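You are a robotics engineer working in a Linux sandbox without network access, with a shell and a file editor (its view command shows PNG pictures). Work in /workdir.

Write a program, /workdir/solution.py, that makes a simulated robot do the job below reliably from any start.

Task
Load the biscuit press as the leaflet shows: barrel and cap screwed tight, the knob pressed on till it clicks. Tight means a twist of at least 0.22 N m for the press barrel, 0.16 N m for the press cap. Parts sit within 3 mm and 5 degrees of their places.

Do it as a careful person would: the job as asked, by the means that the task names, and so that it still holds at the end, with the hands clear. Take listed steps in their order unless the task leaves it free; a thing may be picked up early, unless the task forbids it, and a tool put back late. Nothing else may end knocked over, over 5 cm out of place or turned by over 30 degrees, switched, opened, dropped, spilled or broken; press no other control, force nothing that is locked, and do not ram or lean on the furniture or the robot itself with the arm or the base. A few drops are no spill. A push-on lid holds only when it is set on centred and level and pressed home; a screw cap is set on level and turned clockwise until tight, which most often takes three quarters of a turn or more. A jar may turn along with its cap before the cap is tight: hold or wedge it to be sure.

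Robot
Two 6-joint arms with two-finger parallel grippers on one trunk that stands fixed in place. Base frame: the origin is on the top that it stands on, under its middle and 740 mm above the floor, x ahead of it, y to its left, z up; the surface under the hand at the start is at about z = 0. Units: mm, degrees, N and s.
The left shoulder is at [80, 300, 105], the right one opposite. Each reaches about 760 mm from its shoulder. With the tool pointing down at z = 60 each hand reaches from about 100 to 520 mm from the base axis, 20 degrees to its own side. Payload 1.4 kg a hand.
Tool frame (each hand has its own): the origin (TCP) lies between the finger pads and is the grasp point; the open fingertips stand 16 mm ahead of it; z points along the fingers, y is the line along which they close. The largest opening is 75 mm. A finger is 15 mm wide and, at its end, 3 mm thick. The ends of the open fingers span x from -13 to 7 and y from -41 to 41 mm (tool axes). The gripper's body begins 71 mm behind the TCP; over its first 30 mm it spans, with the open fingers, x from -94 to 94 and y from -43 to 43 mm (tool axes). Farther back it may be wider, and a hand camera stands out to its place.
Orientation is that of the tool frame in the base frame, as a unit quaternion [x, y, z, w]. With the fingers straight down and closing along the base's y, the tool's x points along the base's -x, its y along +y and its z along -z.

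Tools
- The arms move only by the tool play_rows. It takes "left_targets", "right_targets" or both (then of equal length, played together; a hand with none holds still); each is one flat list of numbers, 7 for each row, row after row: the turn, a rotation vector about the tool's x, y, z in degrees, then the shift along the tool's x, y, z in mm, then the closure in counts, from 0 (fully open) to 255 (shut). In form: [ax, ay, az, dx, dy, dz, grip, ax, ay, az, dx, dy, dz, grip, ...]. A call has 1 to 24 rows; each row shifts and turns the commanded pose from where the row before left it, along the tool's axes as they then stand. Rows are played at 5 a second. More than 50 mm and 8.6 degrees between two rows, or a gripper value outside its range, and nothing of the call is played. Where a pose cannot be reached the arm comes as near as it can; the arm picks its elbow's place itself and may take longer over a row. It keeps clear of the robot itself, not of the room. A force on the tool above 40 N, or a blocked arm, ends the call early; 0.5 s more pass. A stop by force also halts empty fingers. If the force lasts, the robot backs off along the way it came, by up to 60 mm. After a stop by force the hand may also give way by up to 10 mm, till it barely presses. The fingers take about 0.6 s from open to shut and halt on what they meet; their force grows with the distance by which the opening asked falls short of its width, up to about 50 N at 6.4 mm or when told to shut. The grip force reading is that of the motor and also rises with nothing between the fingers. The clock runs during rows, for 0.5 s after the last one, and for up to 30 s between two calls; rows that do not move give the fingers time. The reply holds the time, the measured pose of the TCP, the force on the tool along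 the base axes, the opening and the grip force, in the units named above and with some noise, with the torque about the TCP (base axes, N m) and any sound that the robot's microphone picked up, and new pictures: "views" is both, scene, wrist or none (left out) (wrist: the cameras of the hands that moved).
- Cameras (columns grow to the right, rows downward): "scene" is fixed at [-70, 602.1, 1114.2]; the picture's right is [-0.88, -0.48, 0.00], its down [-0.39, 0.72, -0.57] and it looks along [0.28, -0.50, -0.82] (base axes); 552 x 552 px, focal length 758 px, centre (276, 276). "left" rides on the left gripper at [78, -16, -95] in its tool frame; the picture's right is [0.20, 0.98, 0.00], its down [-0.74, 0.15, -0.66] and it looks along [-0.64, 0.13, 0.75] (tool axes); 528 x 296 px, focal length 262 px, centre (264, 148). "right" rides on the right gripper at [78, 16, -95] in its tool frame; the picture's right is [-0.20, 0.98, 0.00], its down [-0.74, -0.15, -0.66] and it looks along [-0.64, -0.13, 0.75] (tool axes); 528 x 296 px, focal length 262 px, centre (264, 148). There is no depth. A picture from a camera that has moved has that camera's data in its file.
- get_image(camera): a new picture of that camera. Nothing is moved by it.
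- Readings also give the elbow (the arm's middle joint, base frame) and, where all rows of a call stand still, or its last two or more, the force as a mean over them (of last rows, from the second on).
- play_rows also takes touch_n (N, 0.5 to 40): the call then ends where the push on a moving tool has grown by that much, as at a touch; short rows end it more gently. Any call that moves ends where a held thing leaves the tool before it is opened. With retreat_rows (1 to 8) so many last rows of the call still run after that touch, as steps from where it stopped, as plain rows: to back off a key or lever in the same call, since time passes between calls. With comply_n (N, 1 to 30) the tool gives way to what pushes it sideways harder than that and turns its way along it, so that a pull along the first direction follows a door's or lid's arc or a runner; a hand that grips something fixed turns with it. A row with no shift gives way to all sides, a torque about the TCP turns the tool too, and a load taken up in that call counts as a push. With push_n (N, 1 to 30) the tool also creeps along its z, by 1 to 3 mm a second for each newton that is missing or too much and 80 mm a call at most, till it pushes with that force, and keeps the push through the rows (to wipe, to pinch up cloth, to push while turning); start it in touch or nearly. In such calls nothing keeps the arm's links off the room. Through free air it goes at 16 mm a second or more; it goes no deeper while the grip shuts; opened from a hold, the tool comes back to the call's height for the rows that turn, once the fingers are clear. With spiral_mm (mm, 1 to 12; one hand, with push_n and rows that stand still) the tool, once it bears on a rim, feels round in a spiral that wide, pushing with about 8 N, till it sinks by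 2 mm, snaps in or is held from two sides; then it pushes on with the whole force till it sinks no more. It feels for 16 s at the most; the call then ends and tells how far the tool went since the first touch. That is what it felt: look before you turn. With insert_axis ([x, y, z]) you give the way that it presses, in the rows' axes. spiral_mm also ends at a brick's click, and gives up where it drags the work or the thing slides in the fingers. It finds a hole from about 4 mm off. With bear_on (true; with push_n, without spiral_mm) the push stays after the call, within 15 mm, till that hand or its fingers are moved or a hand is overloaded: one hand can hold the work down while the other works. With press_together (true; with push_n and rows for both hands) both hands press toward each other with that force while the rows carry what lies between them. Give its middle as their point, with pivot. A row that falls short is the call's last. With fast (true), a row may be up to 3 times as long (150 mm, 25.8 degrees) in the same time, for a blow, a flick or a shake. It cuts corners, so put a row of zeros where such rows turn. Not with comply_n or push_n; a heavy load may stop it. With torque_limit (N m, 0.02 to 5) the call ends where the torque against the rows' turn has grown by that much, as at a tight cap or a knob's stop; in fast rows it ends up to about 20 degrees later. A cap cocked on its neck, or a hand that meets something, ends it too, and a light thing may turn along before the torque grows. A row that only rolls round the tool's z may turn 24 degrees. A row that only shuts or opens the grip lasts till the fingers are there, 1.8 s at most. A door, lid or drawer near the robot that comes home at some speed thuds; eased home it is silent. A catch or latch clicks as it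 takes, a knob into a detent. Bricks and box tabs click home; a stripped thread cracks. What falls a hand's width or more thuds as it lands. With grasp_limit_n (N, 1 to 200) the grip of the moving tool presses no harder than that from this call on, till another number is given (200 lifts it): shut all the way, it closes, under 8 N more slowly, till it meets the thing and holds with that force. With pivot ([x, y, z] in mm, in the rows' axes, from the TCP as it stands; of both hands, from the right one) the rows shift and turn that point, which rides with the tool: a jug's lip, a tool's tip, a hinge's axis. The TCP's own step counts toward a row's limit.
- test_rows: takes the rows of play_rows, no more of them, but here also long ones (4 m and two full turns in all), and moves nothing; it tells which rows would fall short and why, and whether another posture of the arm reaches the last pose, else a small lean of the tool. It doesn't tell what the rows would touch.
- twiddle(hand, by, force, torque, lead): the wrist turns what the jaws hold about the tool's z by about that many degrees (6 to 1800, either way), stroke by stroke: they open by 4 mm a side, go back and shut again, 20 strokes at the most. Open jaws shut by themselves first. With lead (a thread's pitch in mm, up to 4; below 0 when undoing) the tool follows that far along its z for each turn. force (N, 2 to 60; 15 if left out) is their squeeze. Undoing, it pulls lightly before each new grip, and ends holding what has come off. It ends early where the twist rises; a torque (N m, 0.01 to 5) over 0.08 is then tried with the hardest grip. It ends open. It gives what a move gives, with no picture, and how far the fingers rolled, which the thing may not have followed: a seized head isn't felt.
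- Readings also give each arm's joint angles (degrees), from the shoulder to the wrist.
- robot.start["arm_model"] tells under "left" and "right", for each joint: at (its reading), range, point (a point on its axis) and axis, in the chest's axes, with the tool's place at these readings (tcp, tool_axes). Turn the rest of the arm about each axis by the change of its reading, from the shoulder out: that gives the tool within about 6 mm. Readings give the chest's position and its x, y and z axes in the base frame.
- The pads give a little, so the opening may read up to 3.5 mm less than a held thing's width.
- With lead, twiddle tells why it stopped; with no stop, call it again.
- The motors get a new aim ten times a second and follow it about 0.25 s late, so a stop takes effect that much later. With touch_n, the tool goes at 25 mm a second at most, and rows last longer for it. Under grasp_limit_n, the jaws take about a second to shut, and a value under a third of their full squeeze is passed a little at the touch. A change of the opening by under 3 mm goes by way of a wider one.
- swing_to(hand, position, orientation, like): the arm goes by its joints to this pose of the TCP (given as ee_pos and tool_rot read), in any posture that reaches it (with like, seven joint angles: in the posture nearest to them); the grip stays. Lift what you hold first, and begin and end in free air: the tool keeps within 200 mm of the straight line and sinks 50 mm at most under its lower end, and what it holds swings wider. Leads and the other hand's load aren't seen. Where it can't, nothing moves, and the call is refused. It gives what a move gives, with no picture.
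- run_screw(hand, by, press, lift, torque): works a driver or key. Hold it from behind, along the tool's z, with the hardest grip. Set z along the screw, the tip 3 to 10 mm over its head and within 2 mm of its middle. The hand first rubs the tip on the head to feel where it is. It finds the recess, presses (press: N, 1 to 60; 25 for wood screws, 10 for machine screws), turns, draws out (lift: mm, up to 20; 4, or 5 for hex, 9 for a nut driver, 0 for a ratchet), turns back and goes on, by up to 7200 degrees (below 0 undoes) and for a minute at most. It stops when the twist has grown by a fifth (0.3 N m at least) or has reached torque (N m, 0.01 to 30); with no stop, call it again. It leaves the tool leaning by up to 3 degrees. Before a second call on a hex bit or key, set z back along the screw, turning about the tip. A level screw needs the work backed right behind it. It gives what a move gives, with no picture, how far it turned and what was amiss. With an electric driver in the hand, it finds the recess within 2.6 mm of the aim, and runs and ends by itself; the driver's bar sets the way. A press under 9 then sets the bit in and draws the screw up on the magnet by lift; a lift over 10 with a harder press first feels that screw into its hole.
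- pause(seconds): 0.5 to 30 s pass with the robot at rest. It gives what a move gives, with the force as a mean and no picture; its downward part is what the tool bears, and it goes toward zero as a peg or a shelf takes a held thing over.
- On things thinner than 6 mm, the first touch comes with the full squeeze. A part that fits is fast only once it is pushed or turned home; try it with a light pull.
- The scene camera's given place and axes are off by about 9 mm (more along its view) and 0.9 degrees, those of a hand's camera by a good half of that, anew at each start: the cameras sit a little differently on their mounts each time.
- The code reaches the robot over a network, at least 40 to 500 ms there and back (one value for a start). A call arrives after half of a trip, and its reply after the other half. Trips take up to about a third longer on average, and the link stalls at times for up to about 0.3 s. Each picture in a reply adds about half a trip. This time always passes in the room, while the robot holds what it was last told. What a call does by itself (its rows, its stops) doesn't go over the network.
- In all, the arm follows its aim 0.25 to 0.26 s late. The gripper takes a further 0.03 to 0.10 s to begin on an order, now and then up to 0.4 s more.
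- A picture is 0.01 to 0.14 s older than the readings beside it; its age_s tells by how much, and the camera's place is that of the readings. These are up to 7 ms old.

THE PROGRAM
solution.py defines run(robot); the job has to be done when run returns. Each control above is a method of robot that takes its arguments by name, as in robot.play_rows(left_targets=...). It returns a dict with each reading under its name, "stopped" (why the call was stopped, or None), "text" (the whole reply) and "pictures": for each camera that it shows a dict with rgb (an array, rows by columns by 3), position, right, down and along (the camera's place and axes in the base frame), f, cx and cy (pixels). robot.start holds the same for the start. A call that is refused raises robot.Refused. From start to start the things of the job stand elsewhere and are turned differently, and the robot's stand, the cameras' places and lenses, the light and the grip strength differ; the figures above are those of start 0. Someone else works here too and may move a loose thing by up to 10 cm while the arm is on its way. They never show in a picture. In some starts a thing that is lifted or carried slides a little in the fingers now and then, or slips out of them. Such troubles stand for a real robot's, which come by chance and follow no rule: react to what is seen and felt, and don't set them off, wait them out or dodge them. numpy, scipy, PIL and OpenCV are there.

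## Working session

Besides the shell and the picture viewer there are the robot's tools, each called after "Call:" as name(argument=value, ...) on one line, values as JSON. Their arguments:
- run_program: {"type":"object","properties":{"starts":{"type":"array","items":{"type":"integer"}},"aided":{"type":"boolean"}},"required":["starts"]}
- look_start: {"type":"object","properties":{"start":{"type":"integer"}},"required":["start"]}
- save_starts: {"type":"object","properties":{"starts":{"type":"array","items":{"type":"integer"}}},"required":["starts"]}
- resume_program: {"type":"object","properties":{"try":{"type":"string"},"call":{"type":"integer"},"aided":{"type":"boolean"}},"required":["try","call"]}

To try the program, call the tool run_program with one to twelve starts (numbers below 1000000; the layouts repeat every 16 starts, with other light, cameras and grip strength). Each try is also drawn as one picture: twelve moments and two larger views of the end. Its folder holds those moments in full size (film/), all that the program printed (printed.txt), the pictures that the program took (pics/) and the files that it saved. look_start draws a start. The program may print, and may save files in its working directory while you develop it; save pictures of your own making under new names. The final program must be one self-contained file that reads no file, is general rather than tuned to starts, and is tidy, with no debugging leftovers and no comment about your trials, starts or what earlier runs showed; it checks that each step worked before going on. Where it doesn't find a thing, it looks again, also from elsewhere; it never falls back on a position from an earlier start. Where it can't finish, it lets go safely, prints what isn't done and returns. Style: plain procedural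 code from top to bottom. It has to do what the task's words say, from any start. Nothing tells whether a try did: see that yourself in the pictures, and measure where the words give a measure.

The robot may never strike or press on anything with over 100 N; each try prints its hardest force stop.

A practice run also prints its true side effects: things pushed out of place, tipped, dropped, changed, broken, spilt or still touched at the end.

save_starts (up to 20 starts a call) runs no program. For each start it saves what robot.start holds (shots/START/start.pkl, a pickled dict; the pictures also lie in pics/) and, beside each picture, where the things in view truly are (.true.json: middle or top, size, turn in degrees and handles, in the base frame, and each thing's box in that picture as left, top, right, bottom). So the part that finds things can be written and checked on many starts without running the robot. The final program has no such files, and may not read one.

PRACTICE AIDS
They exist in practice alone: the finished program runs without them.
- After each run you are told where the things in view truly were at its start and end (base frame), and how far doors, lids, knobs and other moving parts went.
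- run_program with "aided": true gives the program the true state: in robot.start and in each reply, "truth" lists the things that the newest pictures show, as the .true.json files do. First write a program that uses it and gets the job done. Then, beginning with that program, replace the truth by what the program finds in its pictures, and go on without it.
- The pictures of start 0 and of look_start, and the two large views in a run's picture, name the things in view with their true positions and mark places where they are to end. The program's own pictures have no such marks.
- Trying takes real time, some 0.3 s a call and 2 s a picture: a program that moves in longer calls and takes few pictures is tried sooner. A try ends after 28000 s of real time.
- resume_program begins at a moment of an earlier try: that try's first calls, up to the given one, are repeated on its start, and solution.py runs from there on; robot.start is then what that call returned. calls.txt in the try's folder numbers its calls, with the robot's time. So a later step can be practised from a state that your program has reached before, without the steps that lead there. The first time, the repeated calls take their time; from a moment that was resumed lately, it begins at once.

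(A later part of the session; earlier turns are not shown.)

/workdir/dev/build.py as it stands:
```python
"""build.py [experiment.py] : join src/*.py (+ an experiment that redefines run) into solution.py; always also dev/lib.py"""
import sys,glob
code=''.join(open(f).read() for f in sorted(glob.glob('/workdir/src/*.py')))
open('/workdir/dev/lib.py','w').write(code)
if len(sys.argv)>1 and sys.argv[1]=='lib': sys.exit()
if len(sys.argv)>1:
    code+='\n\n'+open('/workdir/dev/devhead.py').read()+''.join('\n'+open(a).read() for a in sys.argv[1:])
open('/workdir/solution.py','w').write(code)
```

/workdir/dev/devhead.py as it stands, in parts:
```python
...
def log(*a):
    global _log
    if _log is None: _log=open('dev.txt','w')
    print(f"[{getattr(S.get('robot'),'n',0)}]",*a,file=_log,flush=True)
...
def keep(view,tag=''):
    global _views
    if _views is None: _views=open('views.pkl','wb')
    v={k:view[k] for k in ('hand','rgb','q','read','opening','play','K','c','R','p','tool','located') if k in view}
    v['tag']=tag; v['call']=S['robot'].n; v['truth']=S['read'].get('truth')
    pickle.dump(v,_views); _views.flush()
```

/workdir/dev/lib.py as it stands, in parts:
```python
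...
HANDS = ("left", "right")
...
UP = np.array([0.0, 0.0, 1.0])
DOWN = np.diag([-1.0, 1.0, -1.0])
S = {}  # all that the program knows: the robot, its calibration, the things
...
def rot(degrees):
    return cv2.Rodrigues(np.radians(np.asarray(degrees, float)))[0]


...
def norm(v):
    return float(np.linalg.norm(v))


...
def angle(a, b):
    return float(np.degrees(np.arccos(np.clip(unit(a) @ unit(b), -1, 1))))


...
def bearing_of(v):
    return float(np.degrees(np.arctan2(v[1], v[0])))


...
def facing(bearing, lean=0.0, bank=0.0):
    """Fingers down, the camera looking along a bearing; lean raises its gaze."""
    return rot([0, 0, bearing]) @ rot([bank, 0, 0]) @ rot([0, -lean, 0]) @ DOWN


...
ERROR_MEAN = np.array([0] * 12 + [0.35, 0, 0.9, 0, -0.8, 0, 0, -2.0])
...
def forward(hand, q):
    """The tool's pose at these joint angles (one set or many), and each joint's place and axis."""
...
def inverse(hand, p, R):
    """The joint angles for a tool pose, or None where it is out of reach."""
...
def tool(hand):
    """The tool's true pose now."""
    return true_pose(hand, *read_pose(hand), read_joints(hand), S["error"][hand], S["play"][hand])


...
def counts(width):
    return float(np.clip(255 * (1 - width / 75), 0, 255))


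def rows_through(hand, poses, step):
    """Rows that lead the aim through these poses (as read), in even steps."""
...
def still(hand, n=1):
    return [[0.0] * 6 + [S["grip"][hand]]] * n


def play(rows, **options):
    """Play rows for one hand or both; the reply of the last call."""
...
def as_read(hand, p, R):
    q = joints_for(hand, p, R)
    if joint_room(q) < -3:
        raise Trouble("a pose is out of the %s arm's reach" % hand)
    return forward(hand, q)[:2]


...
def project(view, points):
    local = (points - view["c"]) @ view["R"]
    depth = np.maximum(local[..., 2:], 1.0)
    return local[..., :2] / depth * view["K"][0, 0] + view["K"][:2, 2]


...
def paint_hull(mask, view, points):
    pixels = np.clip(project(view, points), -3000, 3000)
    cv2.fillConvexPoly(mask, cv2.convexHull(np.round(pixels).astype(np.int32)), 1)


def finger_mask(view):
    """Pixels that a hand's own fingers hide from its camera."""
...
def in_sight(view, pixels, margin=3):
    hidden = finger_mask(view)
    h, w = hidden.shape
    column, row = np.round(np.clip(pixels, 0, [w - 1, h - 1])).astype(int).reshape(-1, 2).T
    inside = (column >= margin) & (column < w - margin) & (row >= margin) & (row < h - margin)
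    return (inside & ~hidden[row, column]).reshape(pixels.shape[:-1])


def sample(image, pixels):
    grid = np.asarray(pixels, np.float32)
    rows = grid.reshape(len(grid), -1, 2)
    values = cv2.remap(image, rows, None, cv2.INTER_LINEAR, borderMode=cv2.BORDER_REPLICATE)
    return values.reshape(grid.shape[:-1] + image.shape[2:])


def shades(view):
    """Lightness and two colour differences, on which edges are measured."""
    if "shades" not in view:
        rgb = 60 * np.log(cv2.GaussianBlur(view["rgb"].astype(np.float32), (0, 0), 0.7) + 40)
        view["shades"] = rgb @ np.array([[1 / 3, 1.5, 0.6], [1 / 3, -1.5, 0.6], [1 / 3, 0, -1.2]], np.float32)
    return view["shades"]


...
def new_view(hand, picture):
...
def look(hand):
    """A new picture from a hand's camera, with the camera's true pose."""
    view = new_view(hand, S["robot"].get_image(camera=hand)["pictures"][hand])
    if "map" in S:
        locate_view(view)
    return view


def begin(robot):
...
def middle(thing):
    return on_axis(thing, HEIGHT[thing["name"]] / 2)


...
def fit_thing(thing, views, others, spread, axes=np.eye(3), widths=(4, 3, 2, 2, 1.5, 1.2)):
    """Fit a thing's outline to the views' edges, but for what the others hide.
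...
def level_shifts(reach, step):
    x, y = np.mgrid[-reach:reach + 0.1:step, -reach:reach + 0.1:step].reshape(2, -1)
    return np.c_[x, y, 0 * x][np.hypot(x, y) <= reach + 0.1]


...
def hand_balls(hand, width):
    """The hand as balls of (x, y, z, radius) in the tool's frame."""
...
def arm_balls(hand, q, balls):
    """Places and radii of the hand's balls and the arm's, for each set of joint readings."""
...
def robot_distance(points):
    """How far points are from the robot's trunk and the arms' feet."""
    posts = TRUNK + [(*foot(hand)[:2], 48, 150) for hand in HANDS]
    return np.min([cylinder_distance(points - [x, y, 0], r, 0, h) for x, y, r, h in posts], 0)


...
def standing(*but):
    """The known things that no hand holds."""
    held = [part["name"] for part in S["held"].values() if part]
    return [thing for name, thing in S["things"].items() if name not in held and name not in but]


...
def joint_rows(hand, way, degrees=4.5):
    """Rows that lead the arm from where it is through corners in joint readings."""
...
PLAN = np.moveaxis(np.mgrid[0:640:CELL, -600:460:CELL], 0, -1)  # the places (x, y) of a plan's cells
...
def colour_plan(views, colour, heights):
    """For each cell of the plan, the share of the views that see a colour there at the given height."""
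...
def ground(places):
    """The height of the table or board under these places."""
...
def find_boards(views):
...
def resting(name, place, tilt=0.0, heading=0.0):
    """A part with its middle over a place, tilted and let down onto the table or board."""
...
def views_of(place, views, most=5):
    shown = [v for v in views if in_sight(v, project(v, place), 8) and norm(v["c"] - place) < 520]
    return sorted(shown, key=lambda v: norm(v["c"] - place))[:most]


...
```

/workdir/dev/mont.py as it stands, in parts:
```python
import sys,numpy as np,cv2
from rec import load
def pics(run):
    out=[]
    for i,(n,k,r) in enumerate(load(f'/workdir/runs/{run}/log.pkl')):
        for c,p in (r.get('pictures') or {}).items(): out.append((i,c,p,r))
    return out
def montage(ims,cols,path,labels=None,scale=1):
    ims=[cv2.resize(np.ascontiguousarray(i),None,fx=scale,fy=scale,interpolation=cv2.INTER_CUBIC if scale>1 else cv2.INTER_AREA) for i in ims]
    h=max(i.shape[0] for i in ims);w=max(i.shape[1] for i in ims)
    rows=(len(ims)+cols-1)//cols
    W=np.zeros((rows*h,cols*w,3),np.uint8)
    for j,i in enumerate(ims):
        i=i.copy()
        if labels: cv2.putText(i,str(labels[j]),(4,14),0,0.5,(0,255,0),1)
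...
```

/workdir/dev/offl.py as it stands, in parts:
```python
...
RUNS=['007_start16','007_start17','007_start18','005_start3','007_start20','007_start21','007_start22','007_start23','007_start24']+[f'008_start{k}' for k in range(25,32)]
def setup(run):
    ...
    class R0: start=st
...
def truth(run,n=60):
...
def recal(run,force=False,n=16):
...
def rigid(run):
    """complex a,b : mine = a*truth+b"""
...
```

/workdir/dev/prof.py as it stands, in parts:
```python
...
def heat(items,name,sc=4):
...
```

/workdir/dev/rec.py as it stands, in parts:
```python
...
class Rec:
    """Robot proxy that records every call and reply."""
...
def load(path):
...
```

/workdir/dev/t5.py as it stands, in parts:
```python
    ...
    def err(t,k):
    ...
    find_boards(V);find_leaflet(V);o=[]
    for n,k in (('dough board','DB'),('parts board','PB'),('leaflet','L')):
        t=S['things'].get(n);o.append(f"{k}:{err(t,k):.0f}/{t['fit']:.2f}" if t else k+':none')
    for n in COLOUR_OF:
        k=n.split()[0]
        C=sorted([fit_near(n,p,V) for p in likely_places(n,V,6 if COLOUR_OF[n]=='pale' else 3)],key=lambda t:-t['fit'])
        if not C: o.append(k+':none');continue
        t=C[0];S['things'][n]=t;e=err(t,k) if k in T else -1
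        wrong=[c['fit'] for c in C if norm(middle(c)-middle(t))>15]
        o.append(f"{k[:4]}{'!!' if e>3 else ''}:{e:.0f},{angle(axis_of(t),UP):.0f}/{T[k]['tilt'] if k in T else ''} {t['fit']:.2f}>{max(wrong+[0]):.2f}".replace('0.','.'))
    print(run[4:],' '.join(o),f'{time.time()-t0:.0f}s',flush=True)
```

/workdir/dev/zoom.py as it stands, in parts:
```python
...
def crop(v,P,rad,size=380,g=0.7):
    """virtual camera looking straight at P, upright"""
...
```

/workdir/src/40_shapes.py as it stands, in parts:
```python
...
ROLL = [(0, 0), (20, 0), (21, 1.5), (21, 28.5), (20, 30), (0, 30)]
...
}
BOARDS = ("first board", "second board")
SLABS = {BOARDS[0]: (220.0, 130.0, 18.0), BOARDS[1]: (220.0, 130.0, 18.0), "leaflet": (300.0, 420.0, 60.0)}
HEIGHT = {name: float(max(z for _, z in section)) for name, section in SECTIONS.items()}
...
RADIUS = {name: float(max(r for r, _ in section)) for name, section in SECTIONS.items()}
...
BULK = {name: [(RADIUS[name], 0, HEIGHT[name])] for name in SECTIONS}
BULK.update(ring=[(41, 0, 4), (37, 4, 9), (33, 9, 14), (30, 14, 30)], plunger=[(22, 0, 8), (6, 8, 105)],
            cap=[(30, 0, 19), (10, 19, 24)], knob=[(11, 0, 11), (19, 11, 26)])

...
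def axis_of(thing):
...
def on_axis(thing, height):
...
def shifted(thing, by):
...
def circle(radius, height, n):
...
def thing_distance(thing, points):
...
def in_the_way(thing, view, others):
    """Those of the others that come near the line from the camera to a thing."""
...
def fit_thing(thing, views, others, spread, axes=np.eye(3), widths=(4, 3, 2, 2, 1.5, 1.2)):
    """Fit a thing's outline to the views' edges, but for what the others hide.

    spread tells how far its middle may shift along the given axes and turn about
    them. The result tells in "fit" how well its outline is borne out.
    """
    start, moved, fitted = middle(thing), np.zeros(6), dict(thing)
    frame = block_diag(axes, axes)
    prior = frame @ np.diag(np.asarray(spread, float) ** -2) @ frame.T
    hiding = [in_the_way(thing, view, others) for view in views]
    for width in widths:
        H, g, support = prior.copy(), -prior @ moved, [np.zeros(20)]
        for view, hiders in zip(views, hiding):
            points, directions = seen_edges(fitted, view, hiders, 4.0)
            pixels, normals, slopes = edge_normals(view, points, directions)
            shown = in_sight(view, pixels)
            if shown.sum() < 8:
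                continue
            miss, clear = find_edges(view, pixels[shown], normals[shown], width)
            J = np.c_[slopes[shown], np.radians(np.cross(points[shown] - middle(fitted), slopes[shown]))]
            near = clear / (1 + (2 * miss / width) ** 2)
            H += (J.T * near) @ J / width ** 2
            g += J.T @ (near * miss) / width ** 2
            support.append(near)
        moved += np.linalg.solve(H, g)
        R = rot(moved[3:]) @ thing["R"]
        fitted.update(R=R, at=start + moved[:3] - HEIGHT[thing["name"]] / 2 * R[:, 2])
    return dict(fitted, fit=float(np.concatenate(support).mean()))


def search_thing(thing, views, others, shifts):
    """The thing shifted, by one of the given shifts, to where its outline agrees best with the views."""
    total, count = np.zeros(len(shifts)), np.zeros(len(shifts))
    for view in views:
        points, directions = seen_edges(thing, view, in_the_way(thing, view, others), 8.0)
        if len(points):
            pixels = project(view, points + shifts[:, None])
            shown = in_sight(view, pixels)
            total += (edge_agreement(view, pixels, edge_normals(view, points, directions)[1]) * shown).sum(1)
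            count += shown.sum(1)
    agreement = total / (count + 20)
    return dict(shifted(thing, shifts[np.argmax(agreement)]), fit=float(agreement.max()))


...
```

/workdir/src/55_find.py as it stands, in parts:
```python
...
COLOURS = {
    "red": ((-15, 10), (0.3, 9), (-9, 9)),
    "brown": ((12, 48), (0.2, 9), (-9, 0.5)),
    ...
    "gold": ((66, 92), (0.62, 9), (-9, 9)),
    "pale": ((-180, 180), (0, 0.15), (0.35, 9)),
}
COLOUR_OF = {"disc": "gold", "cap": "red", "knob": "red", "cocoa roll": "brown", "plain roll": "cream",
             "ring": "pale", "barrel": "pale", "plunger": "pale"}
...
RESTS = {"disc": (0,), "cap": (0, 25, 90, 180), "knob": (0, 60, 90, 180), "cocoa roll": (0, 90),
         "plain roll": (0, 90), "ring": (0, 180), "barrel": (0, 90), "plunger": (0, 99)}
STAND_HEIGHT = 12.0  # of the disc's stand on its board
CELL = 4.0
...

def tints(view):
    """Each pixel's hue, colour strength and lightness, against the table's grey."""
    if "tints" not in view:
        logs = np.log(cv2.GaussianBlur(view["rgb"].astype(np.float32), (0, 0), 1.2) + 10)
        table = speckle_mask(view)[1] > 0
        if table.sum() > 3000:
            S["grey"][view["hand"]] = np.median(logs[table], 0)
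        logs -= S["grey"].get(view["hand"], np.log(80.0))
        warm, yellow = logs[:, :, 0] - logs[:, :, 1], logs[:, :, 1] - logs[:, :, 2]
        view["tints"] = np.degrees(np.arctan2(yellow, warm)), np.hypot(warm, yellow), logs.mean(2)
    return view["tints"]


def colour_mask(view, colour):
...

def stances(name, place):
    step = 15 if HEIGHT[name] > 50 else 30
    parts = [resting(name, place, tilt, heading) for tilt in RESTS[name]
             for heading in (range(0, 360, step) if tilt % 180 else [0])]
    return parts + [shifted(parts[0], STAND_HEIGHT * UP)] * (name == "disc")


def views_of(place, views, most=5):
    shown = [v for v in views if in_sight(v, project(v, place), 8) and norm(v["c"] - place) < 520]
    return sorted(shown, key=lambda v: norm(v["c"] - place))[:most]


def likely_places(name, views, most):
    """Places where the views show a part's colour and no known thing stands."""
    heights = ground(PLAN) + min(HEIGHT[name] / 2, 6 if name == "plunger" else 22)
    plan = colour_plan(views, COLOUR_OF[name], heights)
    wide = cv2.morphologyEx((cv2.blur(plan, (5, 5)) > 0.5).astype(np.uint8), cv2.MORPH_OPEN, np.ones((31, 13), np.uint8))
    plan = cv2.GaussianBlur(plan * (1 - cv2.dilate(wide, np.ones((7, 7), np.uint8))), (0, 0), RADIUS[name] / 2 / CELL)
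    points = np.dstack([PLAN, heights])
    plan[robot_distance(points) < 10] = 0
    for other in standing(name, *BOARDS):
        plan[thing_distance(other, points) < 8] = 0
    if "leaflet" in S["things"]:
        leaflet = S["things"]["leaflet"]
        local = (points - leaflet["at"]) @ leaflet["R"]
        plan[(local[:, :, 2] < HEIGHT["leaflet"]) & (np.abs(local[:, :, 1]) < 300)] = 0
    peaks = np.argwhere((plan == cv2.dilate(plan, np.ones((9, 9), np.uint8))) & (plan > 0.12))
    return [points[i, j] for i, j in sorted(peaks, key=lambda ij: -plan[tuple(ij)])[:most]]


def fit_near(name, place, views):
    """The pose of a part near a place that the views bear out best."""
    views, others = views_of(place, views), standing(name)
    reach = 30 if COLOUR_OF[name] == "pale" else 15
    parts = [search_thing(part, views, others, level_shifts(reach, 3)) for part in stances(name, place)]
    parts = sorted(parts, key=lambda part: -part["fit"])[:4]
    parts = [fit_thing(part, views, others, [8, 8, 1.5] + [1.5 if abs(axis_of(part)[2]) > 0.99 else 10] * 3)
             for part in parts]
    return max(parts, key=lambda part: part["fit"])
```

View /tmp/m.png

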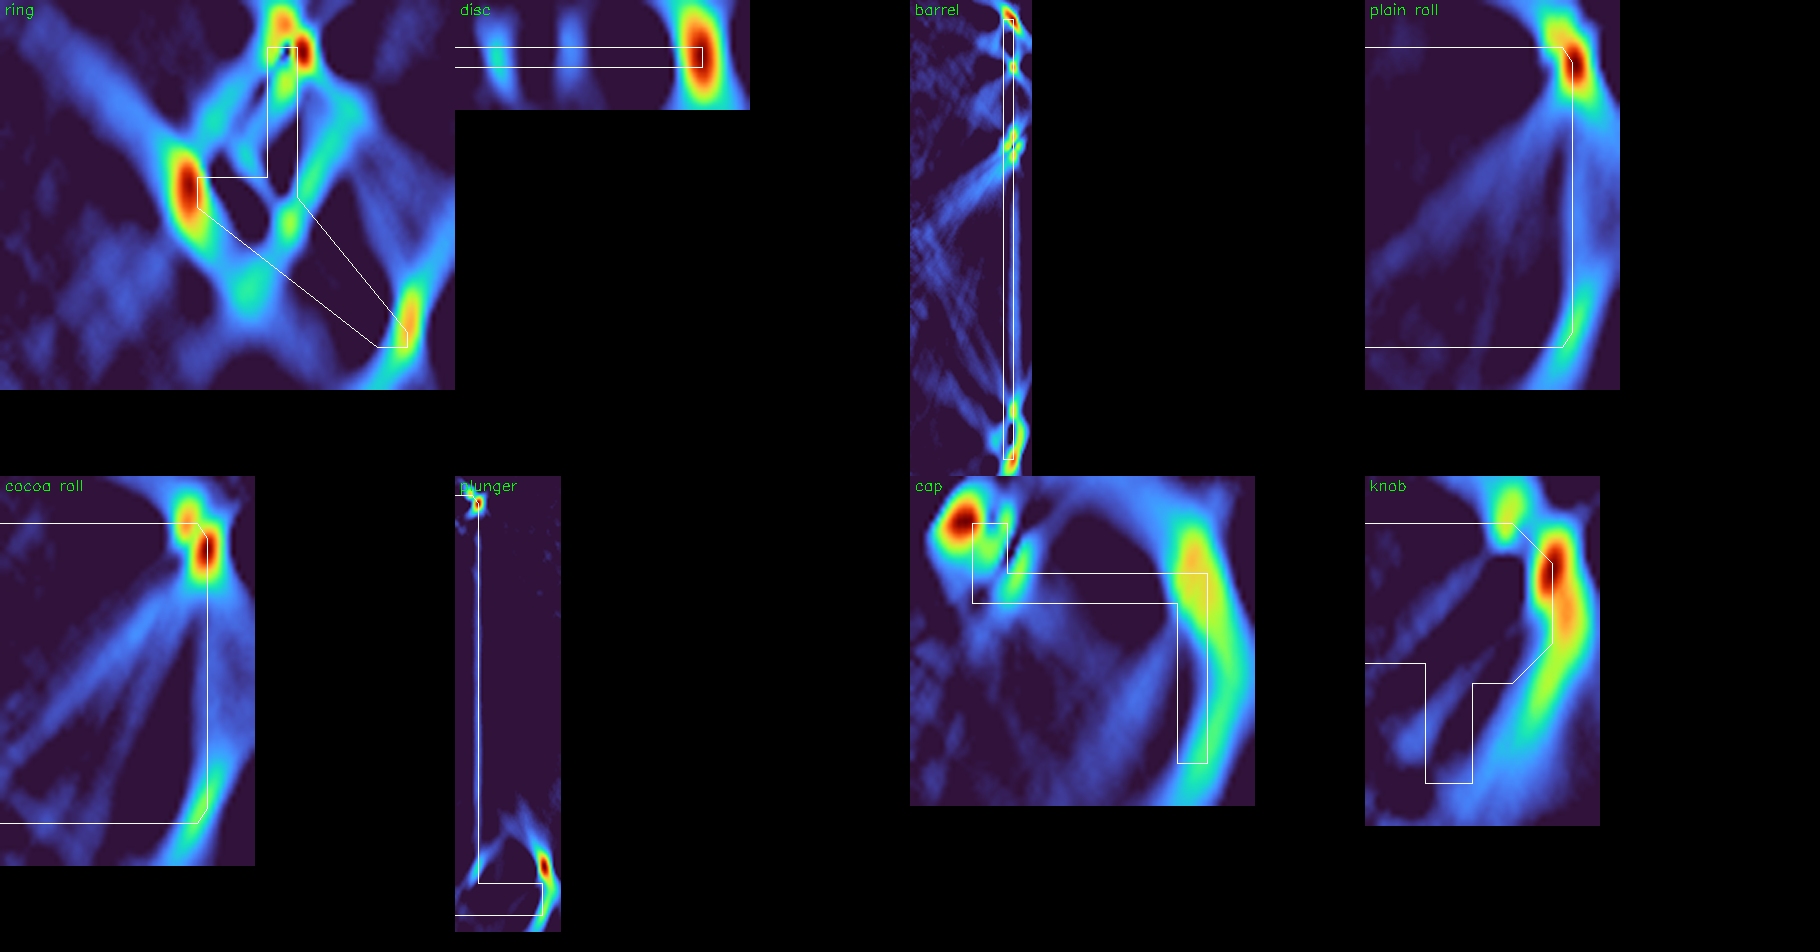

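```bash
cd /workdir; python3 - <<'E'
s=open('/workdir/src/40_shapes.py').read()
a=s.index('ROLL =');b=s.index('BOARDS =')
s=s[:a]+'''ROLL = [(0, 0), (19, 0), (21, 2), (21, 28), (19, 30), (0, 30)]
SECTIONS = {
    "ring": [(41, 0), (41, 2), (30, 12.5), (30, 30), (27, 30), (27, 16), (19, 16), (19, 13), (37, 0)],
    "disc": [(0, 0), (25, 0), (25, 2), (0, 2)],
    "barrel": [(26, 0), (26, 12), (26, 98), (26, 110), (23.5, 110), (23.5, 0)],
    "plain roll": ROLL,
    "cocoa roll": ROLL,
    "plunger": [(0, 0), (22, 0), (22, 12), (6, 12), (6, 103), (4, 105), (0, 105)],
    "cap": [(27, 0), (30, 0), (30, 18.5), (28.5, 20), (10, 20), (10, 24), (6.5, 24), (6.5, 16), (27, 16)],
    "knob": [(6.3, 0), (11, 0), (11, 9), (16, 9), (19, 12), (19, 22), (14.5, 26.5), (0, 26.5), (0, 12), (6.3, 12)],
}
RED_LINE = 78.0  # its height on the barrel
'''+s[b:]
s=s.replace('plunger=[(22, 0, 8), (6, 8, 105)]','plunger=[(22, 0, 12), (6, 12, 105)]').replace('cap=[(30, 0, 19), (10, 19, 24)], knob=[(11, 0, 11), (19, 11, 26)]','cap=[(30, 0, 20), (10, 20, 24)], knob=[(11, 0, 9), (19, 9, 26)]').replace('[(41, 0, 4), (37, 4, 9), (33, 9, 14), (30, 14, 30)]','[(41, 0, 3), (38, 3, 6), (34, 6, 10), (30, 10, 30)]')
s=s.replace('''    them. The result tells in "fit" how well its outline is borne out.
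''','''    them. The result tells in "fit" how well its outline is borne out.
''')
s=s.replace('''        H, g, support = prior.copy(), -prior @ moved, [np.zeros(20)]
''','''        H, g = prior.copy(), -prior @ moved
''').replace('''            support.append(near)
''','').replace('''    return dict(fitted, fit=float(np.concatenate(support).mean()))
''','''    return search_thing(fitted, views, others, np.zeros((1, 3)), 4.0)
''').replace('def search_thing(thing, views, others, shifts):','def search_thing(thing, views, others, shifts, spacing=8.0):').replace('in_the_way(thing, view, others), 8.0)','in_the_way(thing, view, others), spacing)').replace('agreement = total / (count + 20)','agreement = total / (count + 160 / spacing)')
open('/workdir/src/40_shapes.py','w').write(s)
E
cd dev; python3 build.py lib; python3 - <<'E'
s=open('t5.py').read()
s=s.replace("""    for n,k in (('dough board','DB'),('parts board','PB'),('leaflet','L')):
        t=S['things'].get(n);o.append(f"{k}:{err(t,k):.0f}/{t['fit']:.2f}" if t else k+':none')""","""    for n in SLABS:
        t=S['things'].get(n);o.append(f"{min(err(t,k) for k in ('DB','PB','L')):.0f}/{t['fit']:.2f}"[:].replace('0.','.') if t else 'none')""")
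open('t5.py','w').write(s)
E
export OMP_NUM_THREADS=1 OPENBLAS_NUM_THREADS=1; (python3 t5.py 0 >/tmp/a.txt 2>&1 &  python3 t5.py 1 >/tmp/b.txt 2>&1; wait); cat /tmp/a.txt /tmp/b.txt
```

```text
start16 1/.67 2/.57 5/.73 disc:0,1/0 .67>.00 cap:1,27/29 .67>.25 knob:1,1/0 .65>.35 coco:0,1/0 .61>.24 plai:1,2/0 .67>.15 ring:0,0/0 .55>.17 barr:1,0/0 .44>.26 plun:1,0/0 .45>.44 18s
start18 1/.76 0/.70 7/.73 disc:1,0/0 .65>.00 cap:0,1/0 .68>.27 knob:0,1/0 .66>.14 coco:0,1/0 .51>.23 plai:1,90/90 .61>.24 ring!!:328,1/0 .19>.14 barr:1,0/0 .45>.25 plun:0,0/0 .52>.21 13s
start20 1/.62 2/.69 6/.65 disc:1,1/0 .66>.00 cap:0,2/0 .63>.25 knob:1,1/0 .67>.38 coco:0,3/0 .59>.25 plai:1,91/90 .40>.09 ring:1,0/0 .62>.20 barr:0,0/0 .43>.25 plun:1,0/0 .52>.23 18s
start22 1/.76 1/.75 6/.76 disc:0,0/0 .69>.00 cap:0,0/0 .67>.00 knob:1,0/180 .54>.26 coco:1,0/0 .55>.00 plai:1,1/0 .65>.23 ring:0,0/0 .67>.21 barr:0,0/0 .49>.23 plun:0,0/0 .54>.28 18s
start24 1/.64 1/.69 6/.73 disc:0,1/0 .70>.00 cap:1,28/28 .69>.27 knob:1,59/61 .73>.38 coco:0,1/0 .56>.23 plai:1,1/0 .45>.13 ring:1,1/0 .69>.23 barr:1,90/90 .48>.20 plun:1,0/0 .54>.41 20s
start26 1/.66 1/.63 6/.75 disc:1,0/0 .61>.00 cap:0,2/0 .63>.19 knob:1,59/0 .63>.21 coco:0,1/0 .58>.26 plai:1,1/0 .67>.05 ring:0,1/0 .70>.19 barr:1,90/90 .48>.24 plun:0,0/0 .59>.26 18s
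start28 1/.62 0/.71 5/.66 disc:0,0/0 .70>.00 cap:0,20/20 .69>.28 knob:0,1/0 .65>.36 coco:1,0/0 .56>.14 plai:1,90/90 .51>.00 ring:0,0/0 .64>.20 barr:0,0/0 .42>.19 plun:1,0/0 .53>.43 16s
start30 0/.73 0/.62 7/.75 disc:0,1/0 .68>.00 cap:0,24/26 .65>.29 knob!!:3,2/180 .60>.30 coco:0,1/0 .57>.00 plai:0,2/0 .67>.00 ring:0,0/0 .67>.19 barr:0,0/0 .50>.19 plun:0,0/0 .53>.51 14s
start17 1/.75 1/.76 5/.73 disc:0,0/0 .69>.00 cap:0,0/0 .64>.19 knob:0,2/0 .42>.26 coco:0,1/0 .57>.00 plai:0,1/0 .66>.00 ring:0,0/0 .67>.19 barr:1,0/0 .49>.18 plun:1,0/0 .53>.22 16s
start3 1/.74 0/.73 6/.71 disc:1,0/0 .65>.00 cap:0,1/0 .74>.28 knob:1,1/0 .64>.25 coco:1,0/0 .58>.00 plai:0,1/0 .64>.18 ring!!:262,179/0 .16>.14 barr:0,1/0 .31>.17 plun:0,0/0 .50>.20 14s
start21 0/.69 1/.65 6/.72 disc:0,1/0 .72>.00 cap:1,28/28 .64>.24 knob:0,1/0 .62>.27 coco:0,90/90 .52>.00 plai:0,0/0 .53>.24 ring:0,1/0 .67>.17 barr:1,1/0 .43>.25 plun:0,1/0 .53>.26 20s
start23 1/.69 0/.64 5/.58 disc:0,2/0 .69>.00 cap:1,1/0 .69>.33 knob:1,1/0 .63>.17 coco:0,1/0 .59>.40 plai:1,89/90 .44>.22 ring:0,1/0 .68>.21 barr!!:159,91/90 .29>.23 plun:0,0/0 .53>.20 21s
start25 1/.68 2/.53 5/.74 disc:1,1/0 .64>.00 cap:1,23/22 .58>.20 knob!!:4,63/58 .47>.44 coco:0,1/0 .58>.17 plai:1,1/0 .63>.10 ring!!:247,1/0 .18>.17 barr:0,0/0 .47>.26 plun:0,0/0 .51>.16 13s
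start27 0/.70 0/.60 6/.73 disc:1,1/0 .67>.00 cap:0,1/0 .67>.26 knob:2,38/0 .68>.21 coco:0,0/0 .55>.00 plai:1,2/0 .68>.07 ring:0,1/0 .65>.16 barr:1,0/0 .37>.17 plun:1,0/0 .52>.18 12s
start29 1/.65 1/.67 5/.71 disc:1,0/0 .70>.00 cap:1,1/0 .65>.22 knob:0,1/0 .67>.31 coco:0,1/0 .48>.33 plai:0,1/0 .63>.13 ring:0,1/0 .67>.26 barr:0,1/0 .41>.22 plun:1,0/0 .46>.29 16s
start31 3/.77 1/.70 8/.72 disc!!:3,0/0 .71>.00 cap:1,1/0 .70>.24 knob:2,179/180 .54>.17 coco:1,1/0 .57>.00 plai!!:5,1/0 .70>.26 ring:1,1/0 .66>.15 barr:1,0/0 .35>.28 plun:1,0/0 .54>.20 12s
```

```bash
cd /workdir/dev; cat > t7.py <<'E'
from prof import *
from zoom import crop
I=[];ims=[]
for run in ('007_start22','008_start30','008_start31'):
    V=recal(run);T=truth(run);a,b=rigid(run);t=T['knob']
    c=np.array(t['centre'][:2])@[1,1j]*a+b;p=resting('knob',[c.real,c.imag],180)
    vs=[v for v in views_of(middle(p),V) if norm(v['c']-middle(p))<380]
    p=fit_thing(search_thing(p,vs,[],level_shifts(6,1)),vs,[],[2,2,.01,.01,.01,.01],widths=(2,1.5,1.2))
    I+=[(p,v) for v in vs];ims.append(crop(vs[0],middle(p),30,300)[0])
ims.append(heat(I,'knob',4))
for run in ('007_start24','008_start25'):
    V=recal(run);T=truth(run);a,b=rigid(run);t=T['knob'];c=np.array(t['centre'][:2])@[1,1j]*a+b;P=np.array([c.real,c.imag,16])
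    ims+=[crop(v,P,30,300)[0] for v in views_of(P,V)[:2]]
for run in ('007_start18','005_start3','008_start25','007_start23'):
    V=recal(run);find_boards(V)
    p=colour_plan(V,'pale',ground(PLAN)+15)[::-1,::-1][:,30:230];ims.append(cv2.resize(np.dstack([p*255]*3).astype(np.uint8),None,fx=1.8,fy=1.8,interpolation=cv2.INTER_NEAREST))
montage(ims,4,'/tmp/m.png')
E
python3 t7.py
```

```text
knob 9 [(5.0, 1.5, 1.0), (19.0, 12.0, 0.9), (11.0, 0.5, 0.76), (20.5, 16.0, 0.67), (11.0, 7.5, 0.46), (12.0, 5.5, 0.45), (12.5, 4.0, 0.45), (14.0, 2.5, 0.42)]
```

View /tmp/m.png

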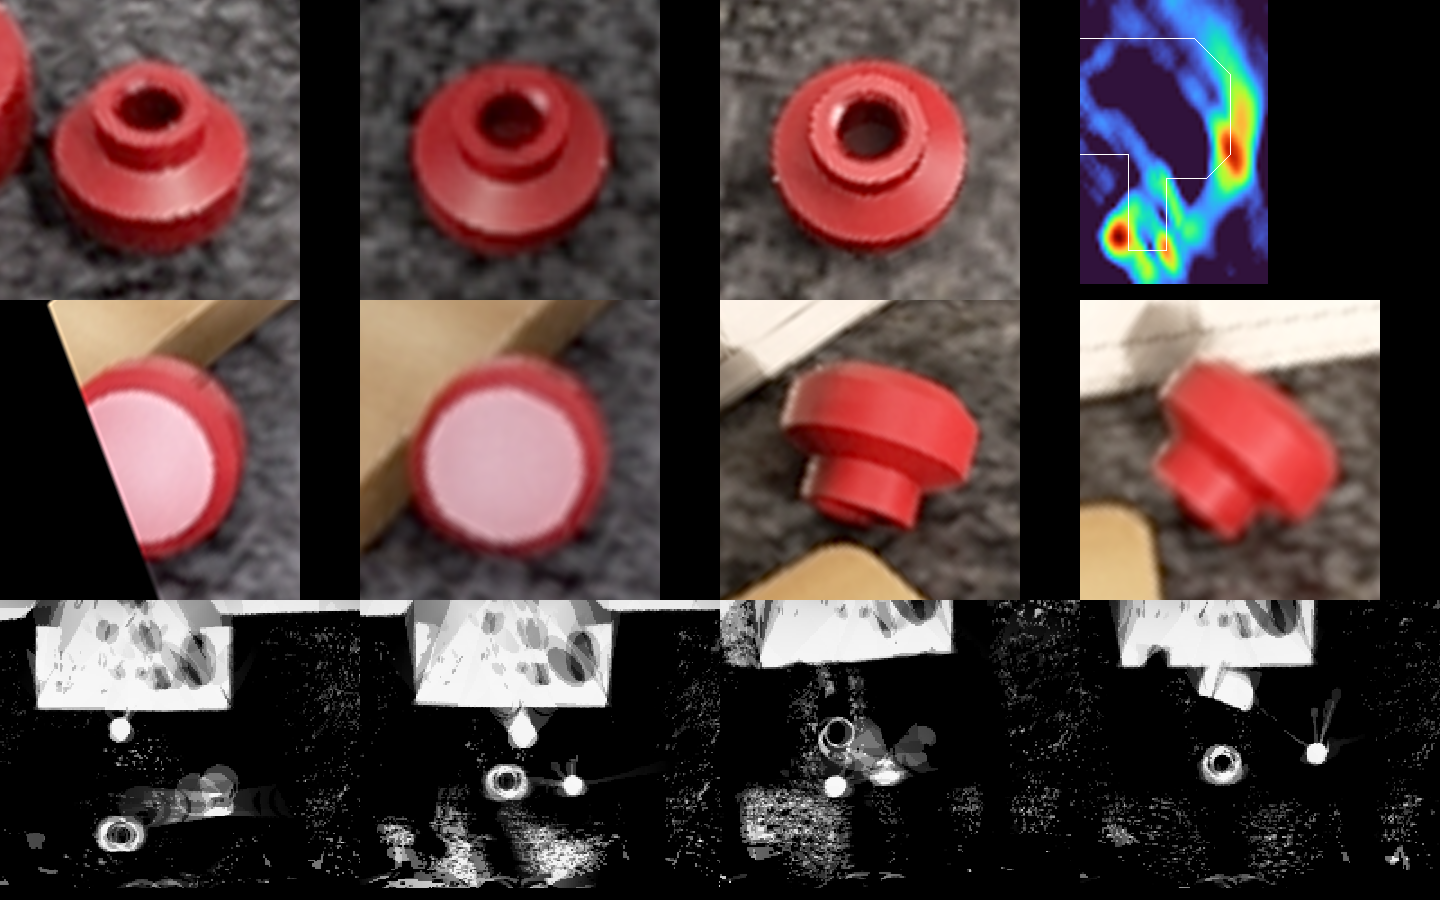

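```bash
cd /workdir; python3 - <<'E'
s=open('/workdir/src/40_shapes.py').read()
s=s.replace('"knob": [(6.3, 0), (11, 0), (11, 9), (16, 9), (19, 12), (19, 22), (14.5, 26.5), (0, 26.5), (0, 12), (6.3, 12)],','"knob": [(7.5, 0), (11, 0), (11, 8), (19, 12.5), (19, 22), (14.5, 26.5), (0, 26.5), (0, 14), (6, 14), (6, 1.5)],')
open('/workdir/src/40_shapes.py','w').write(s)
s=open('/workdir/src/55_find.py').read()
s=s.replace('"red": ((-15, 10), (0.3, 9), (-9, 9)),','"red": ((-35, 10), (0.16, 9), (-9, 9)),')
s=s.replace('np.hypot(warm, yellow), logs.mean(2)','np.hypot(warm, yellow), light').replace('''        view["tints"] =''','''        light = cv2.erode(logs.mean(2), np.ones((3, 3), np.uint8))
        view["tints"] =''')
s=s.replace('"pale": ((-180, 180), (0, 0.15), (0.35, 9)),','"pale": ((-180, 180), (0, 0.15), (0.3, 9)),')
a=s.index('def stances(')
s=s[:a]+'''def stances(name, place):
    """The ways in which a part can rest at a place, the upright one first."""
    headings = range(0, 180 if name in ALIKE_ENDS else 360, 15 if HEIGHT[name] > 50 else 30)
    parts = [resting(name, place, tilt, heading) for tilt in RESTS[name] for heading in (headings if tilt % 180 else [0])]
    return parts + [shifted(parts[0], STAND_HEIGHT * UP)] * (name == "disc")


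def views_of(place, views, most=5):
    shown = [v for v in views if in_sight(v, project(v, place), 8) and norm(v["c"] - place) < 520]
    return sorted(shown, key=lambda v: norm(v["c"] - place))[:most]


def open_cells(name):
    """The plan's cells where a part could stand."""
    points = np.dstack([PLAN, ground(PLAN) + 10])
    free = robot_distance(points) > 10
    for other in standing(name, *BOARDS):
        free &= thing_distance(other, points) > 8
    if "leaflet" in S["things"]:
        local = (points - S["things"]["leaflet"]["at"]) @ S["things"]["leaflet"]["R"]
        free &= (local[:, :, 2] > HEIGHT["leaflet"] + 8) | (np.abs(local[:, :, 1]) > 300)
    return free


def likely_places(name, views, most):
    """Places where the views show a patch of a part's colour."""
    heights = ground(PLAN) + min(HEIGHT[name] / 2, 22)
    plan = colour_plan(views, COLOUR_OF[name], heights) * open_cells(name)
    wide = cv2.morphologyEx((cv2.blur(plan, (5, 5)) > 0.5).astype(np.uint8), cv2.MORPH_OPEN, np.ones((41, 9), np.uint8))
    plan = cv2.GaussianBlur(plan * (1 - cv2.dilate(wide, np.ones((7, 7), np.uint8))), (0, 0), RADIUS[name] / 2 / CELL)
    peaks = np.argwhere((plan == cv2.dilate(plan, np.ones((9, 9), np.uint8))) & (plan > 0.12))
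    return [np.r_[PLAN[i, j], heights[i, j]] for i, j in sorted(peaks, key=lambda ij: -plan[tuple(ij)])[:most]]


def colour_overlap(part, views):
    """How well a part's shape covers the patch of its colour in the views, from 0 to 1."""
    rims = [part["at"] + circle(r, z, 24) @ part["R"].T for r, z in SECTIONS[part["name"]]]
    both, either = 0.0, 1.0
    for view in views:
        shape = np.zeros(view["rgb"].shape[:2], np.uint8)
        for a, b in zip(rims, rims[1:]):
            paint_hull(shape, view, np.r_[a, b])
        reach = int(1500 / norm(view["c"] - middle(part)))
        near = (cv2.dilate(shape, np.ones((2 * reach + 1,) * 2, np.uint8)) > 0) & ~finger_mask(view)
        coloured = colour_mask(view, COLOUR_OF[part["name"]])[near] > 0
        both, either = both + (coloured & (shape[near] > 0)).sum(), either + (coloured | (shape[near] > 0)).sum()
    return both / either


def right_way_up(barrel, views):
    """The barrel turned so that its red line is where the views show it."""
    turned = dict(barrel, at=on_axis(barrel, HEIGHT["barrel"]), R=barrel["R"] @ DOWN)
    redness = []
    for part in (barrel, turned):
        values = [0.0]
        for view in views:
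            rims = np.array([circle(RADIUS["barrel"], RED_LINE + k, 48) for k in (-5, -1, 0, 1, 5)])
            pixels = project(view, part["at"] + rims @ part["R"].T)
            red = sample(shades(view), pixels)[:, :, 1]
            values += list(np.clip(red[1:4].max(0) - red[[0, 4]].max(0), -8, 8)[in_sight(view, pixels).all(0)])
        redness.append(np.mean(values))
    return dict(barrel if redness[0] >= redness[1] else turned, sure=abs(redness[0] - redness[1]))


def refine(part, views):
    """A resting part fitted closely, with its fit judged by its edges and its colour."""
    name, tilt = part["name"], angle(axis_of(part), UP)
    views, heading = views_of(middle(part), views), rot([0, 0, bearing_of(axis_of(part))])
    leaning = 10 < tilt < 45
    part = fit_thing(part, views, standing(name), [8, 8, 4 if leaning else 0.7, 0.5, 6 if leaning else 0.5, 15], heading)
    if name == "barrel":
        part = right_way_up(part, views)
    elif name != "ring":
        part["fit"] *= min(1.0, 0.3 + colour_overlap(part, views)) if COLOUR_OF[name] != "red" else 0.2 + colour_overlap(part, views)
    return part


def best_fits(guesses, views, reach, most=6):
    """The best of these guesses, each searched within a reach and then fitted closely."""
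    shifts = level_shifts(reach, 3)
    parts = [search_thing(part, views_of(middle(part), views, 4), standing(part["name"]), shifts) for part in guesses]
    parts = [refine(part, views) for part in sorted(parts, key=lambda part: -part["fit"])[:most]]
    return sorted(parts, key=lambda part: -part["fit"])


def find_part(name, views):
    """Search the whole table for a part."""
    colourless = COLOUR_OF[name] == "pale"
    guesses = [part for place in likely_places(name, views, 5 if colourless else 3) for part in stances(name, place)]
    if colourless:
        guesses += [resting(name, place) for place in PLAN[open_cells(name) & TILES]]
    return best_fits(guesses, views, 36 if colourless else 15, 8)
'''
s=s.replace('STAND_HEIGHT =','ALIKE_ENDS = ("barrel", "plain roll", "cocoa roll")  # in outline\nSTAND_HEIGHT =')
s=s.replace("cells\n\n\ndef tints","cells\nTILES = (PLAN % 48 == 24).all(2)\n\n\ndef tints")
open('/workdir/src/55_find.py','w').write(s)
s=open('dev/t5.py').read()
s=s.replace("C=sorted([fit_near(n,p,V) for p in likely_places(n,V,6 if COLOUR_OF[n]=='pale' else 3)],key=lambda t:-t['fit'])","C=find_part(n,V)")
s=s.replace("if norm(middle(c)-middle(t))>15]","if norm(middle(c)-middle(t))>15 or angle(axis_of(c),axis_of(t))>25 and (n not in ALIKE_ENDS or angle(axis_of(c),-axis_of(t))>25)]")
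s=s.replace("o.append(f\"{k[:4]}","o.append(('s%.1f '%t['sure'] if 'sure' in t else '')+f\"{k[:4]}").replace("' '.join(o)","' '.join(o[3:])")
open('dev/t5.py','w').write(s)
E
cd dev; python3 build.py lib; export OMP_NUM_THREADS=1 OPENBLAS_NUM_THREADS=1; (python3 t5.py 0 >/tmp/a.txt 2>&1 &  python3 t5.py 1 >/tmp/b.txt 2>&1; wait); cat /tmp/a.txt /tmp/b.txt
```

```text
start16 disc:0,0/0 .67>.00 cap:0,27/29 .70>.44 knob:1,0/0 .65>.54 coco:0,0/0 .61>.23 plai:1,0/0 .66>.31 ring:0,0/0 .58>.27 s4.9 barr:1,0/0 .44>.22 plun:1,0/0 .45>.09 38s
start18 disc:1,0/0 .66>.00 cap:0,0/0 .75>.53 knob:0,0/0 .65>.61 coco:0,0/0 .51>.24 plai:1,90/90 .61>.36 ring:1,0/0 .65>.31 s4.7 barr:1,0/0 .45>.21 plun:0,0/0 .52>.26 34s
start20 disc:1,0/0 .64>.00 cap:0,1/0 .66>.54 knob:1,0/0 .64>.48 coco:0,1/0 .58>.37 plai:1,90/90 .40>.21 ring:1,0/0 .63>.32 s5.0 barr:0,0/0 .43>.21 plun:0,0/0 .52>.11 37s
start22 disc:0,0/0 .69>.00 cap:0,0/0 .73>.61 knob:1,180/180 .54>.45 coco:1,0/0 .55>.22 plai:0,0/0 .64>.29 ring:0,0/0 .68>.29 s5.1 barr:0,0/0 .49>.21 plun:0,0/0 .48>.14 31s
start24 disc:0,0/0 .70>.00 cap:1,28/28 .73>.49 knob:1,60/61 .76>.68 coco:0,0/0 .56>.30 plai:1,0/0 .44>.21 ring:1,0/0 .69>.24 s2.5 barr:1,90/90 .48>.23 plun:1,0/0 .54>.14 37s
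start26 disc:1,0/0 .61>.51 cap:1,1/0 .61>.47 knob:2,60/0 .63>.61 coco:0,0/0 .58>.25 plai:1,0/0 .67>.40 ring:0,0/0 .70>.28 s2.6 barr:1,90/90 .48>.23 plun:0,0/0 .23>.08 34s
start28 disc:1,0/0 .70>.00 cap:0,20/20 .76>.50 knob:0,0/0 .64>.46 coco:1,0/0 .56>.29 plai:1,90/90 .49>.32 ring:0,0/0 .66>.26 s4.1 barr:0,0/0 .42>.18 plun:1,0/0 .53>.17 37s
start30 disc:0,0/0 .68>.00 cap:0,23/26 .70>.47 knob:1,180/180 .66>.57 coco:0,0/0 .57>.26 plai:0,0/0 .66>.38 ring:0,0/0 .67>.28 s4.9 barr:0,0/0 .49>.22 plun:0,0/0 .49>.14 29s
start17 disc:0,0/0 .69>.00 cap:0,0/0 .69>.61 knob:1,0/0 .24>.22 coco:0,0/0 .57>.23 plai:0,0/0 .66>.29 ring:0,0/0 .68>.27 s4.2 barr:1,0/0 .50>.20 plun:1,0/0 .50>.13 33s
start3 disc:1,0/0 .65>.00 cap:0,0/0 .81>.60 knob:1,0/0 .63>.43 coco:1,0/0 .58>.28 plai!!:196,90/0 .15>.12 ring:0,0/0 .67>.35 s4.0 barr:0,0/0 .31>.17 plun:0,0/0 .51>.14 30s
start21 disc:0,0/0 .72>.00 cap:1,28/28 .70>.45 knob:0,0/0 .61>.58 coco:1,90/90 .51>.25 plai:0,0/0 .53>.31 ring:0,0/0 .67>.43 s5.1 barr:1,0/0 .44>.22 plun:0,0/0 .52>.20 37s
start23 disc:0,0/0 .69>.00 cap:1,0/0 .75>.57 knob:1,0/0 .65>.63 coco:0,0/0 .59>.34 plai:1,90/90 .45>.27 ring:0,0/0 .68>.30 s4.1 barr:0,90/90 .38>.27 plun:0,0/0 .53>.35 36s
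start25 disc:1,0/0 .65>.00 cap:1,23/22 .61>.34 knob!!:5,60/58 .45>.43 coco:0,0/0 .58>.31 plai:1,0/0 .58>.34 ring:1,0/0 .62>.31 s4.9 barr:0,0/0 .47>.16 plun:0,0/0 .49>.11 33s
start27 disc:0,0/0 .67>.00 cap:0,0/0 .73>.63 knob:1,0/0 .64>.59 coco:0,0/0 .55>.21 plai:0,0/0 .68>.31 ring:0,0/0 .65>.28 s4.7 barr:1,0/0 .37>.20 plun:1,0/0 .52>.27 32s
start29 disc:0,0/0 .70>.00 cap:1,0/0 .64>.60 knob:0,0/0 .67>.61 coco:0,0/0 .49>.30 plai:0,0/0 .63>.32 ring:0,0/0 .67>.42 s4.5 barr:0,0/0 .40>.25 plun:0,0/0 .38>.09 37s
start31 disc!!:3,0/0 .71>.00 cap:1,0/0 .76>.68 knob:2,180/180 .57>.51 coco:1,0/0 .57>.23 plai!!:5,0/0 .70>.28 ring:1,0/0 .67>.30 s4.5 barr:1,0/0 .35>.18 plun:1,0/0 .54>.14 27s
```

```bash
cd /workdir; cat > src/60_survey.py <<'E'


# -------------------------------------------------------------- the survey

# Joint angles, alike for both arms, from which the hand cameras look down on the whole table.
SURVEY = np.array([(25, -18, 103, 76, 92, 58), (27, -24, 119, 57, 54, 102), (-9, -31, 119, 72, 55, 105),
                   (-13, 2, 90, 82, 61, 111), (-33, -21, 110, 79, 72, 59), (-2, -27, 114, 81, 117, -111),
                   (40, -12, 104, 77, 128, -106), (75, -25, 113, 80, 124, -101)], float)
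PARKED = np.array([-12.0, -45.0, 112.0, 66.0, 90.0, 0.0])


def rise_from_start():
    """Both hands go straight up, clear of whatever stands between the fingers, and shut."""
    rows = {}
    for hand in HANDS:
        x, y, z = tool(hand)[0]
        poses = [([x, y, max(z, 140)], facing(0, 3)), ([x - 5, y, 180], facing(0, 13)), ([x - 20, y, 225], facing(0, 28))]
        rows[hand] = rows_through(hand, [as_read(hand, np.array(p), R) for p, R in poses], 25.0)
    play(rows)
    S["grip"] = dict.fromkeys(HANDS, counts(0))
    play({hand: still(hand) for hand in HANDS})


def survey_views():
    views = []
    for left, right in zip(SURVEY, SURVEY[::-1]):
        play({"left": joint_rows("left", [left]), "right": joint_rows("right", [right])})
        views += [look(hand) for hand in HANDS]
    play({hand: joint_rows(hand, [PARKED]) for hand in HANDS})
    return views
E
cd dev; cat > e4.py <<'E'
def run(robot):
    begin(Rec(robot))
    views=[new_view(h,robot.start['pictures'][h]) for h in HANDS]
    rise_from_start()
    views+=survey_views()
    for v in views: keep(v,'survey')
E
python3 build.py e4.py; cat > t8.py <<'E'
from offl import *
setup(RUNS[0])
for h in HANDS:S['error'][h]=ERROR_MEAN*0
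B=hand_balls('left',0)
q0=inverse('left',np.array([377,297,225.]),facing(0,28));print(q0)
L=[q0,*SURVEY,PARKED];R=[q0,*SURVEY[::-1],PARKED]
for i in range(len(L)-1):
    k=np.linspace(0,1,20)[:,None]
    Pl,r=arm_balls('left',L[i]+k*(L[i+1]-L[i]),B);Pr,_=arm_balls('right',R[i]+k*(R[i+1]-R[i]),hand_balls('right',0))
    print(i,'z',(Pl[...,2]-r).min().round(),(Pr[...,2]-r).min().round(),'x',(Pl[...,0]+r).max().round(),(Pr[...,0]+r).max().round(),'y',(Pl[...,1]-r).min().round(),(Pr[...,1]+r).max().round(),(Pl[...,1]+r).max().round(),'rob',(robot_distance(Pl)-r)[:,:len(B)].min().round(),(robot_distance(Pr)-r)[:,:len(B)].min().round())
print(forward('left',PARKED)[:2])
E
python3 t8.py
```

```text
[ 0.62 -2.8  85.87 68.94 90.29  0.55]
0 z 184.0 183.0 x 432.0 432.0 y 100.0 -74.0 381.0 rob 145.0 97.0
1 z 184.0 183.0 x 331.0 359.0 y 49.0 -84.0 395.0 rob 136.0 97.0
2 z 176.0 181.0 x 307.0 359.0 y 49.0 -119.0 395.0 rob 113.0 114.0
3 z 176.0 154.0 x 448.0 305.0 y 175.0 -204.0 407.0 rob 113.0 83.0
4 z 178.0 178.0 x 448.0 448.0 y 204.0 -204.0 440.0 rob 141.0 141.0
5 z 154.0 176.0 x 305.0 448.0 y 204.0 -175.0 479.0 rob 83.0 113.0
6 z 181.0 176.0 x 359.0 307.0 y 119.0 -49.0 470.0 rob 114.0 113.0
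7 z 183.0 184.0 x 359.0 331.0 y 84.0 -49.0 443.0 rob 97.0 136.0
8 z 156.0 156.0 x 281.0 331.0 y 85.0 -100.0 447.0 rob 81.0 83.0
(array([237.18, 337.66, 246.57]), array([[-0.67, -0.21,  0.72],
       [-0.14,  0.98,  0.15],
       [-0.73,  0.  , -0.68]]))
```

Call:
run_program(starts=[32], aided=true)

```text
start 32: the program ran to its end; ended at 53 s after 30 calls; force stops 0; side effects: none; picture: runs/009_start32/film.png
truly, at the start (base frame, mm): press foot ring middle [340.0, 52.0, 15.0], turned -86.0 degrees; star disc middle [307.0, 194.0, 31.0], turned -90.0 degrees; plain dough roll middle [377.0, 298.0, 15.0], turned -104.0 degrees; cocoa dough roll middle [223.0, 49.0, 15.0], turned 54.0 degrees; press plunger middle [397.0, -160.0, 71.0], turned 151.0 degrees; press barrel middle [245.0, -30.0, 55.0], turned 64.0 degrees; press cap middle [266.0, -245.0, 25.0], turned 173.0 degrees; plunger knob middle [285.0, 279.0, 13.0], turned 89.0 degrees; dough board middle [375.0, 194.0, 15.0], turned -90.0 degrees; press parts board middle [359.0, -174.0, 9.0], turned -76.0 degrees; pipette rack middle [315.0, 530.0, 15.0], turned -90.0 degrees; biscuit press leaflet middle [622.0, 22.0, 133.0], turned -91.0 degrees
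truly, at the end (base frame, mm): press foot ring middle [340.0, 52.0, 15.0], turned -86.0 degrees; star disc middle [307.0, 194.0, 31.0], turned -90.0 degrees; plain dough roll middle [377.0, 298.0, 15.0], turned -104.0 degrees; cocoa dough roll middle [223.0, 49.0, 15.0], turned 54.0 degrees; press plunger middle [397.0, -160.0, 71.0], turned 151.0 degrees; press barrel middle [245.0, -30.0, 55.0], turned 64.0 degrees; press cap middle [266.0, -245.0, 25.0], turned 173.0 degrees; plunger knob middle [285.0, 279.0, 13.0], turned 89.0 degrees; dough board middle [375.0, 194.0, 15.0], turned -90.0 degrees; press parts board middle [359.0, -174.0, 9.0], turned -76.0 degrees
```

```bash
cd /workdir/dev; python3 vw.py 009_start32 "range(2,18)" 4 0.72; cat > t8.py <<'E'
from offl import *
setup(RUNS[0])
for h in HANDS:S['error'][h]=ERROR_MEAN*0
B=hand_balls('left',75)
for q in ([-12,-45,112,66,90,0],[-15,-50,95,80,90,0],[-15,-55,100,80,90,0],[-20,-60,100,80,90,0],[-15,-35,95,75,90,0]):
    P,r=arm_balls('left',np.array([q],float),B);print(q,(P[0]-r[:,None]).min(0).round(),(P[0]+r[:,None]).max(0).round(),(robot_distance(P)-r)[:,:len(B)].min().round())
E
python3 t8.py; grep -c . ../runs/009_start32/calls.txt; python3 - <<'E'
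from rec import load
for n,k,r in load('/workdir/runs/009_start32/log.pkl'):
    t=r.get('text','')
    if 'reach' in t or r.get('stopped'): print(n,t[:300])
E
```

```text
[-12, -45, 112, 66, 90, 0] [-158.  210.  156.] [272. 402. 488.] 83.0
[-15, -50, 95, 80, 90, 0] [-171.  198.  148.] [203. 392. 535.] 134.0
[-15, -55, 100, 80, 90, 0] [-185.  194.  139.] [189. 389. 517.] 116.0
[-20, -60, 100, 80, 90, 0] [-191.  174.  129.] [173. 388. 508.] 111.0
[-15, -35, 95, 75, 90, 0] [-122.  211.  171.] [284. 415. 541.] 136.0
30
```

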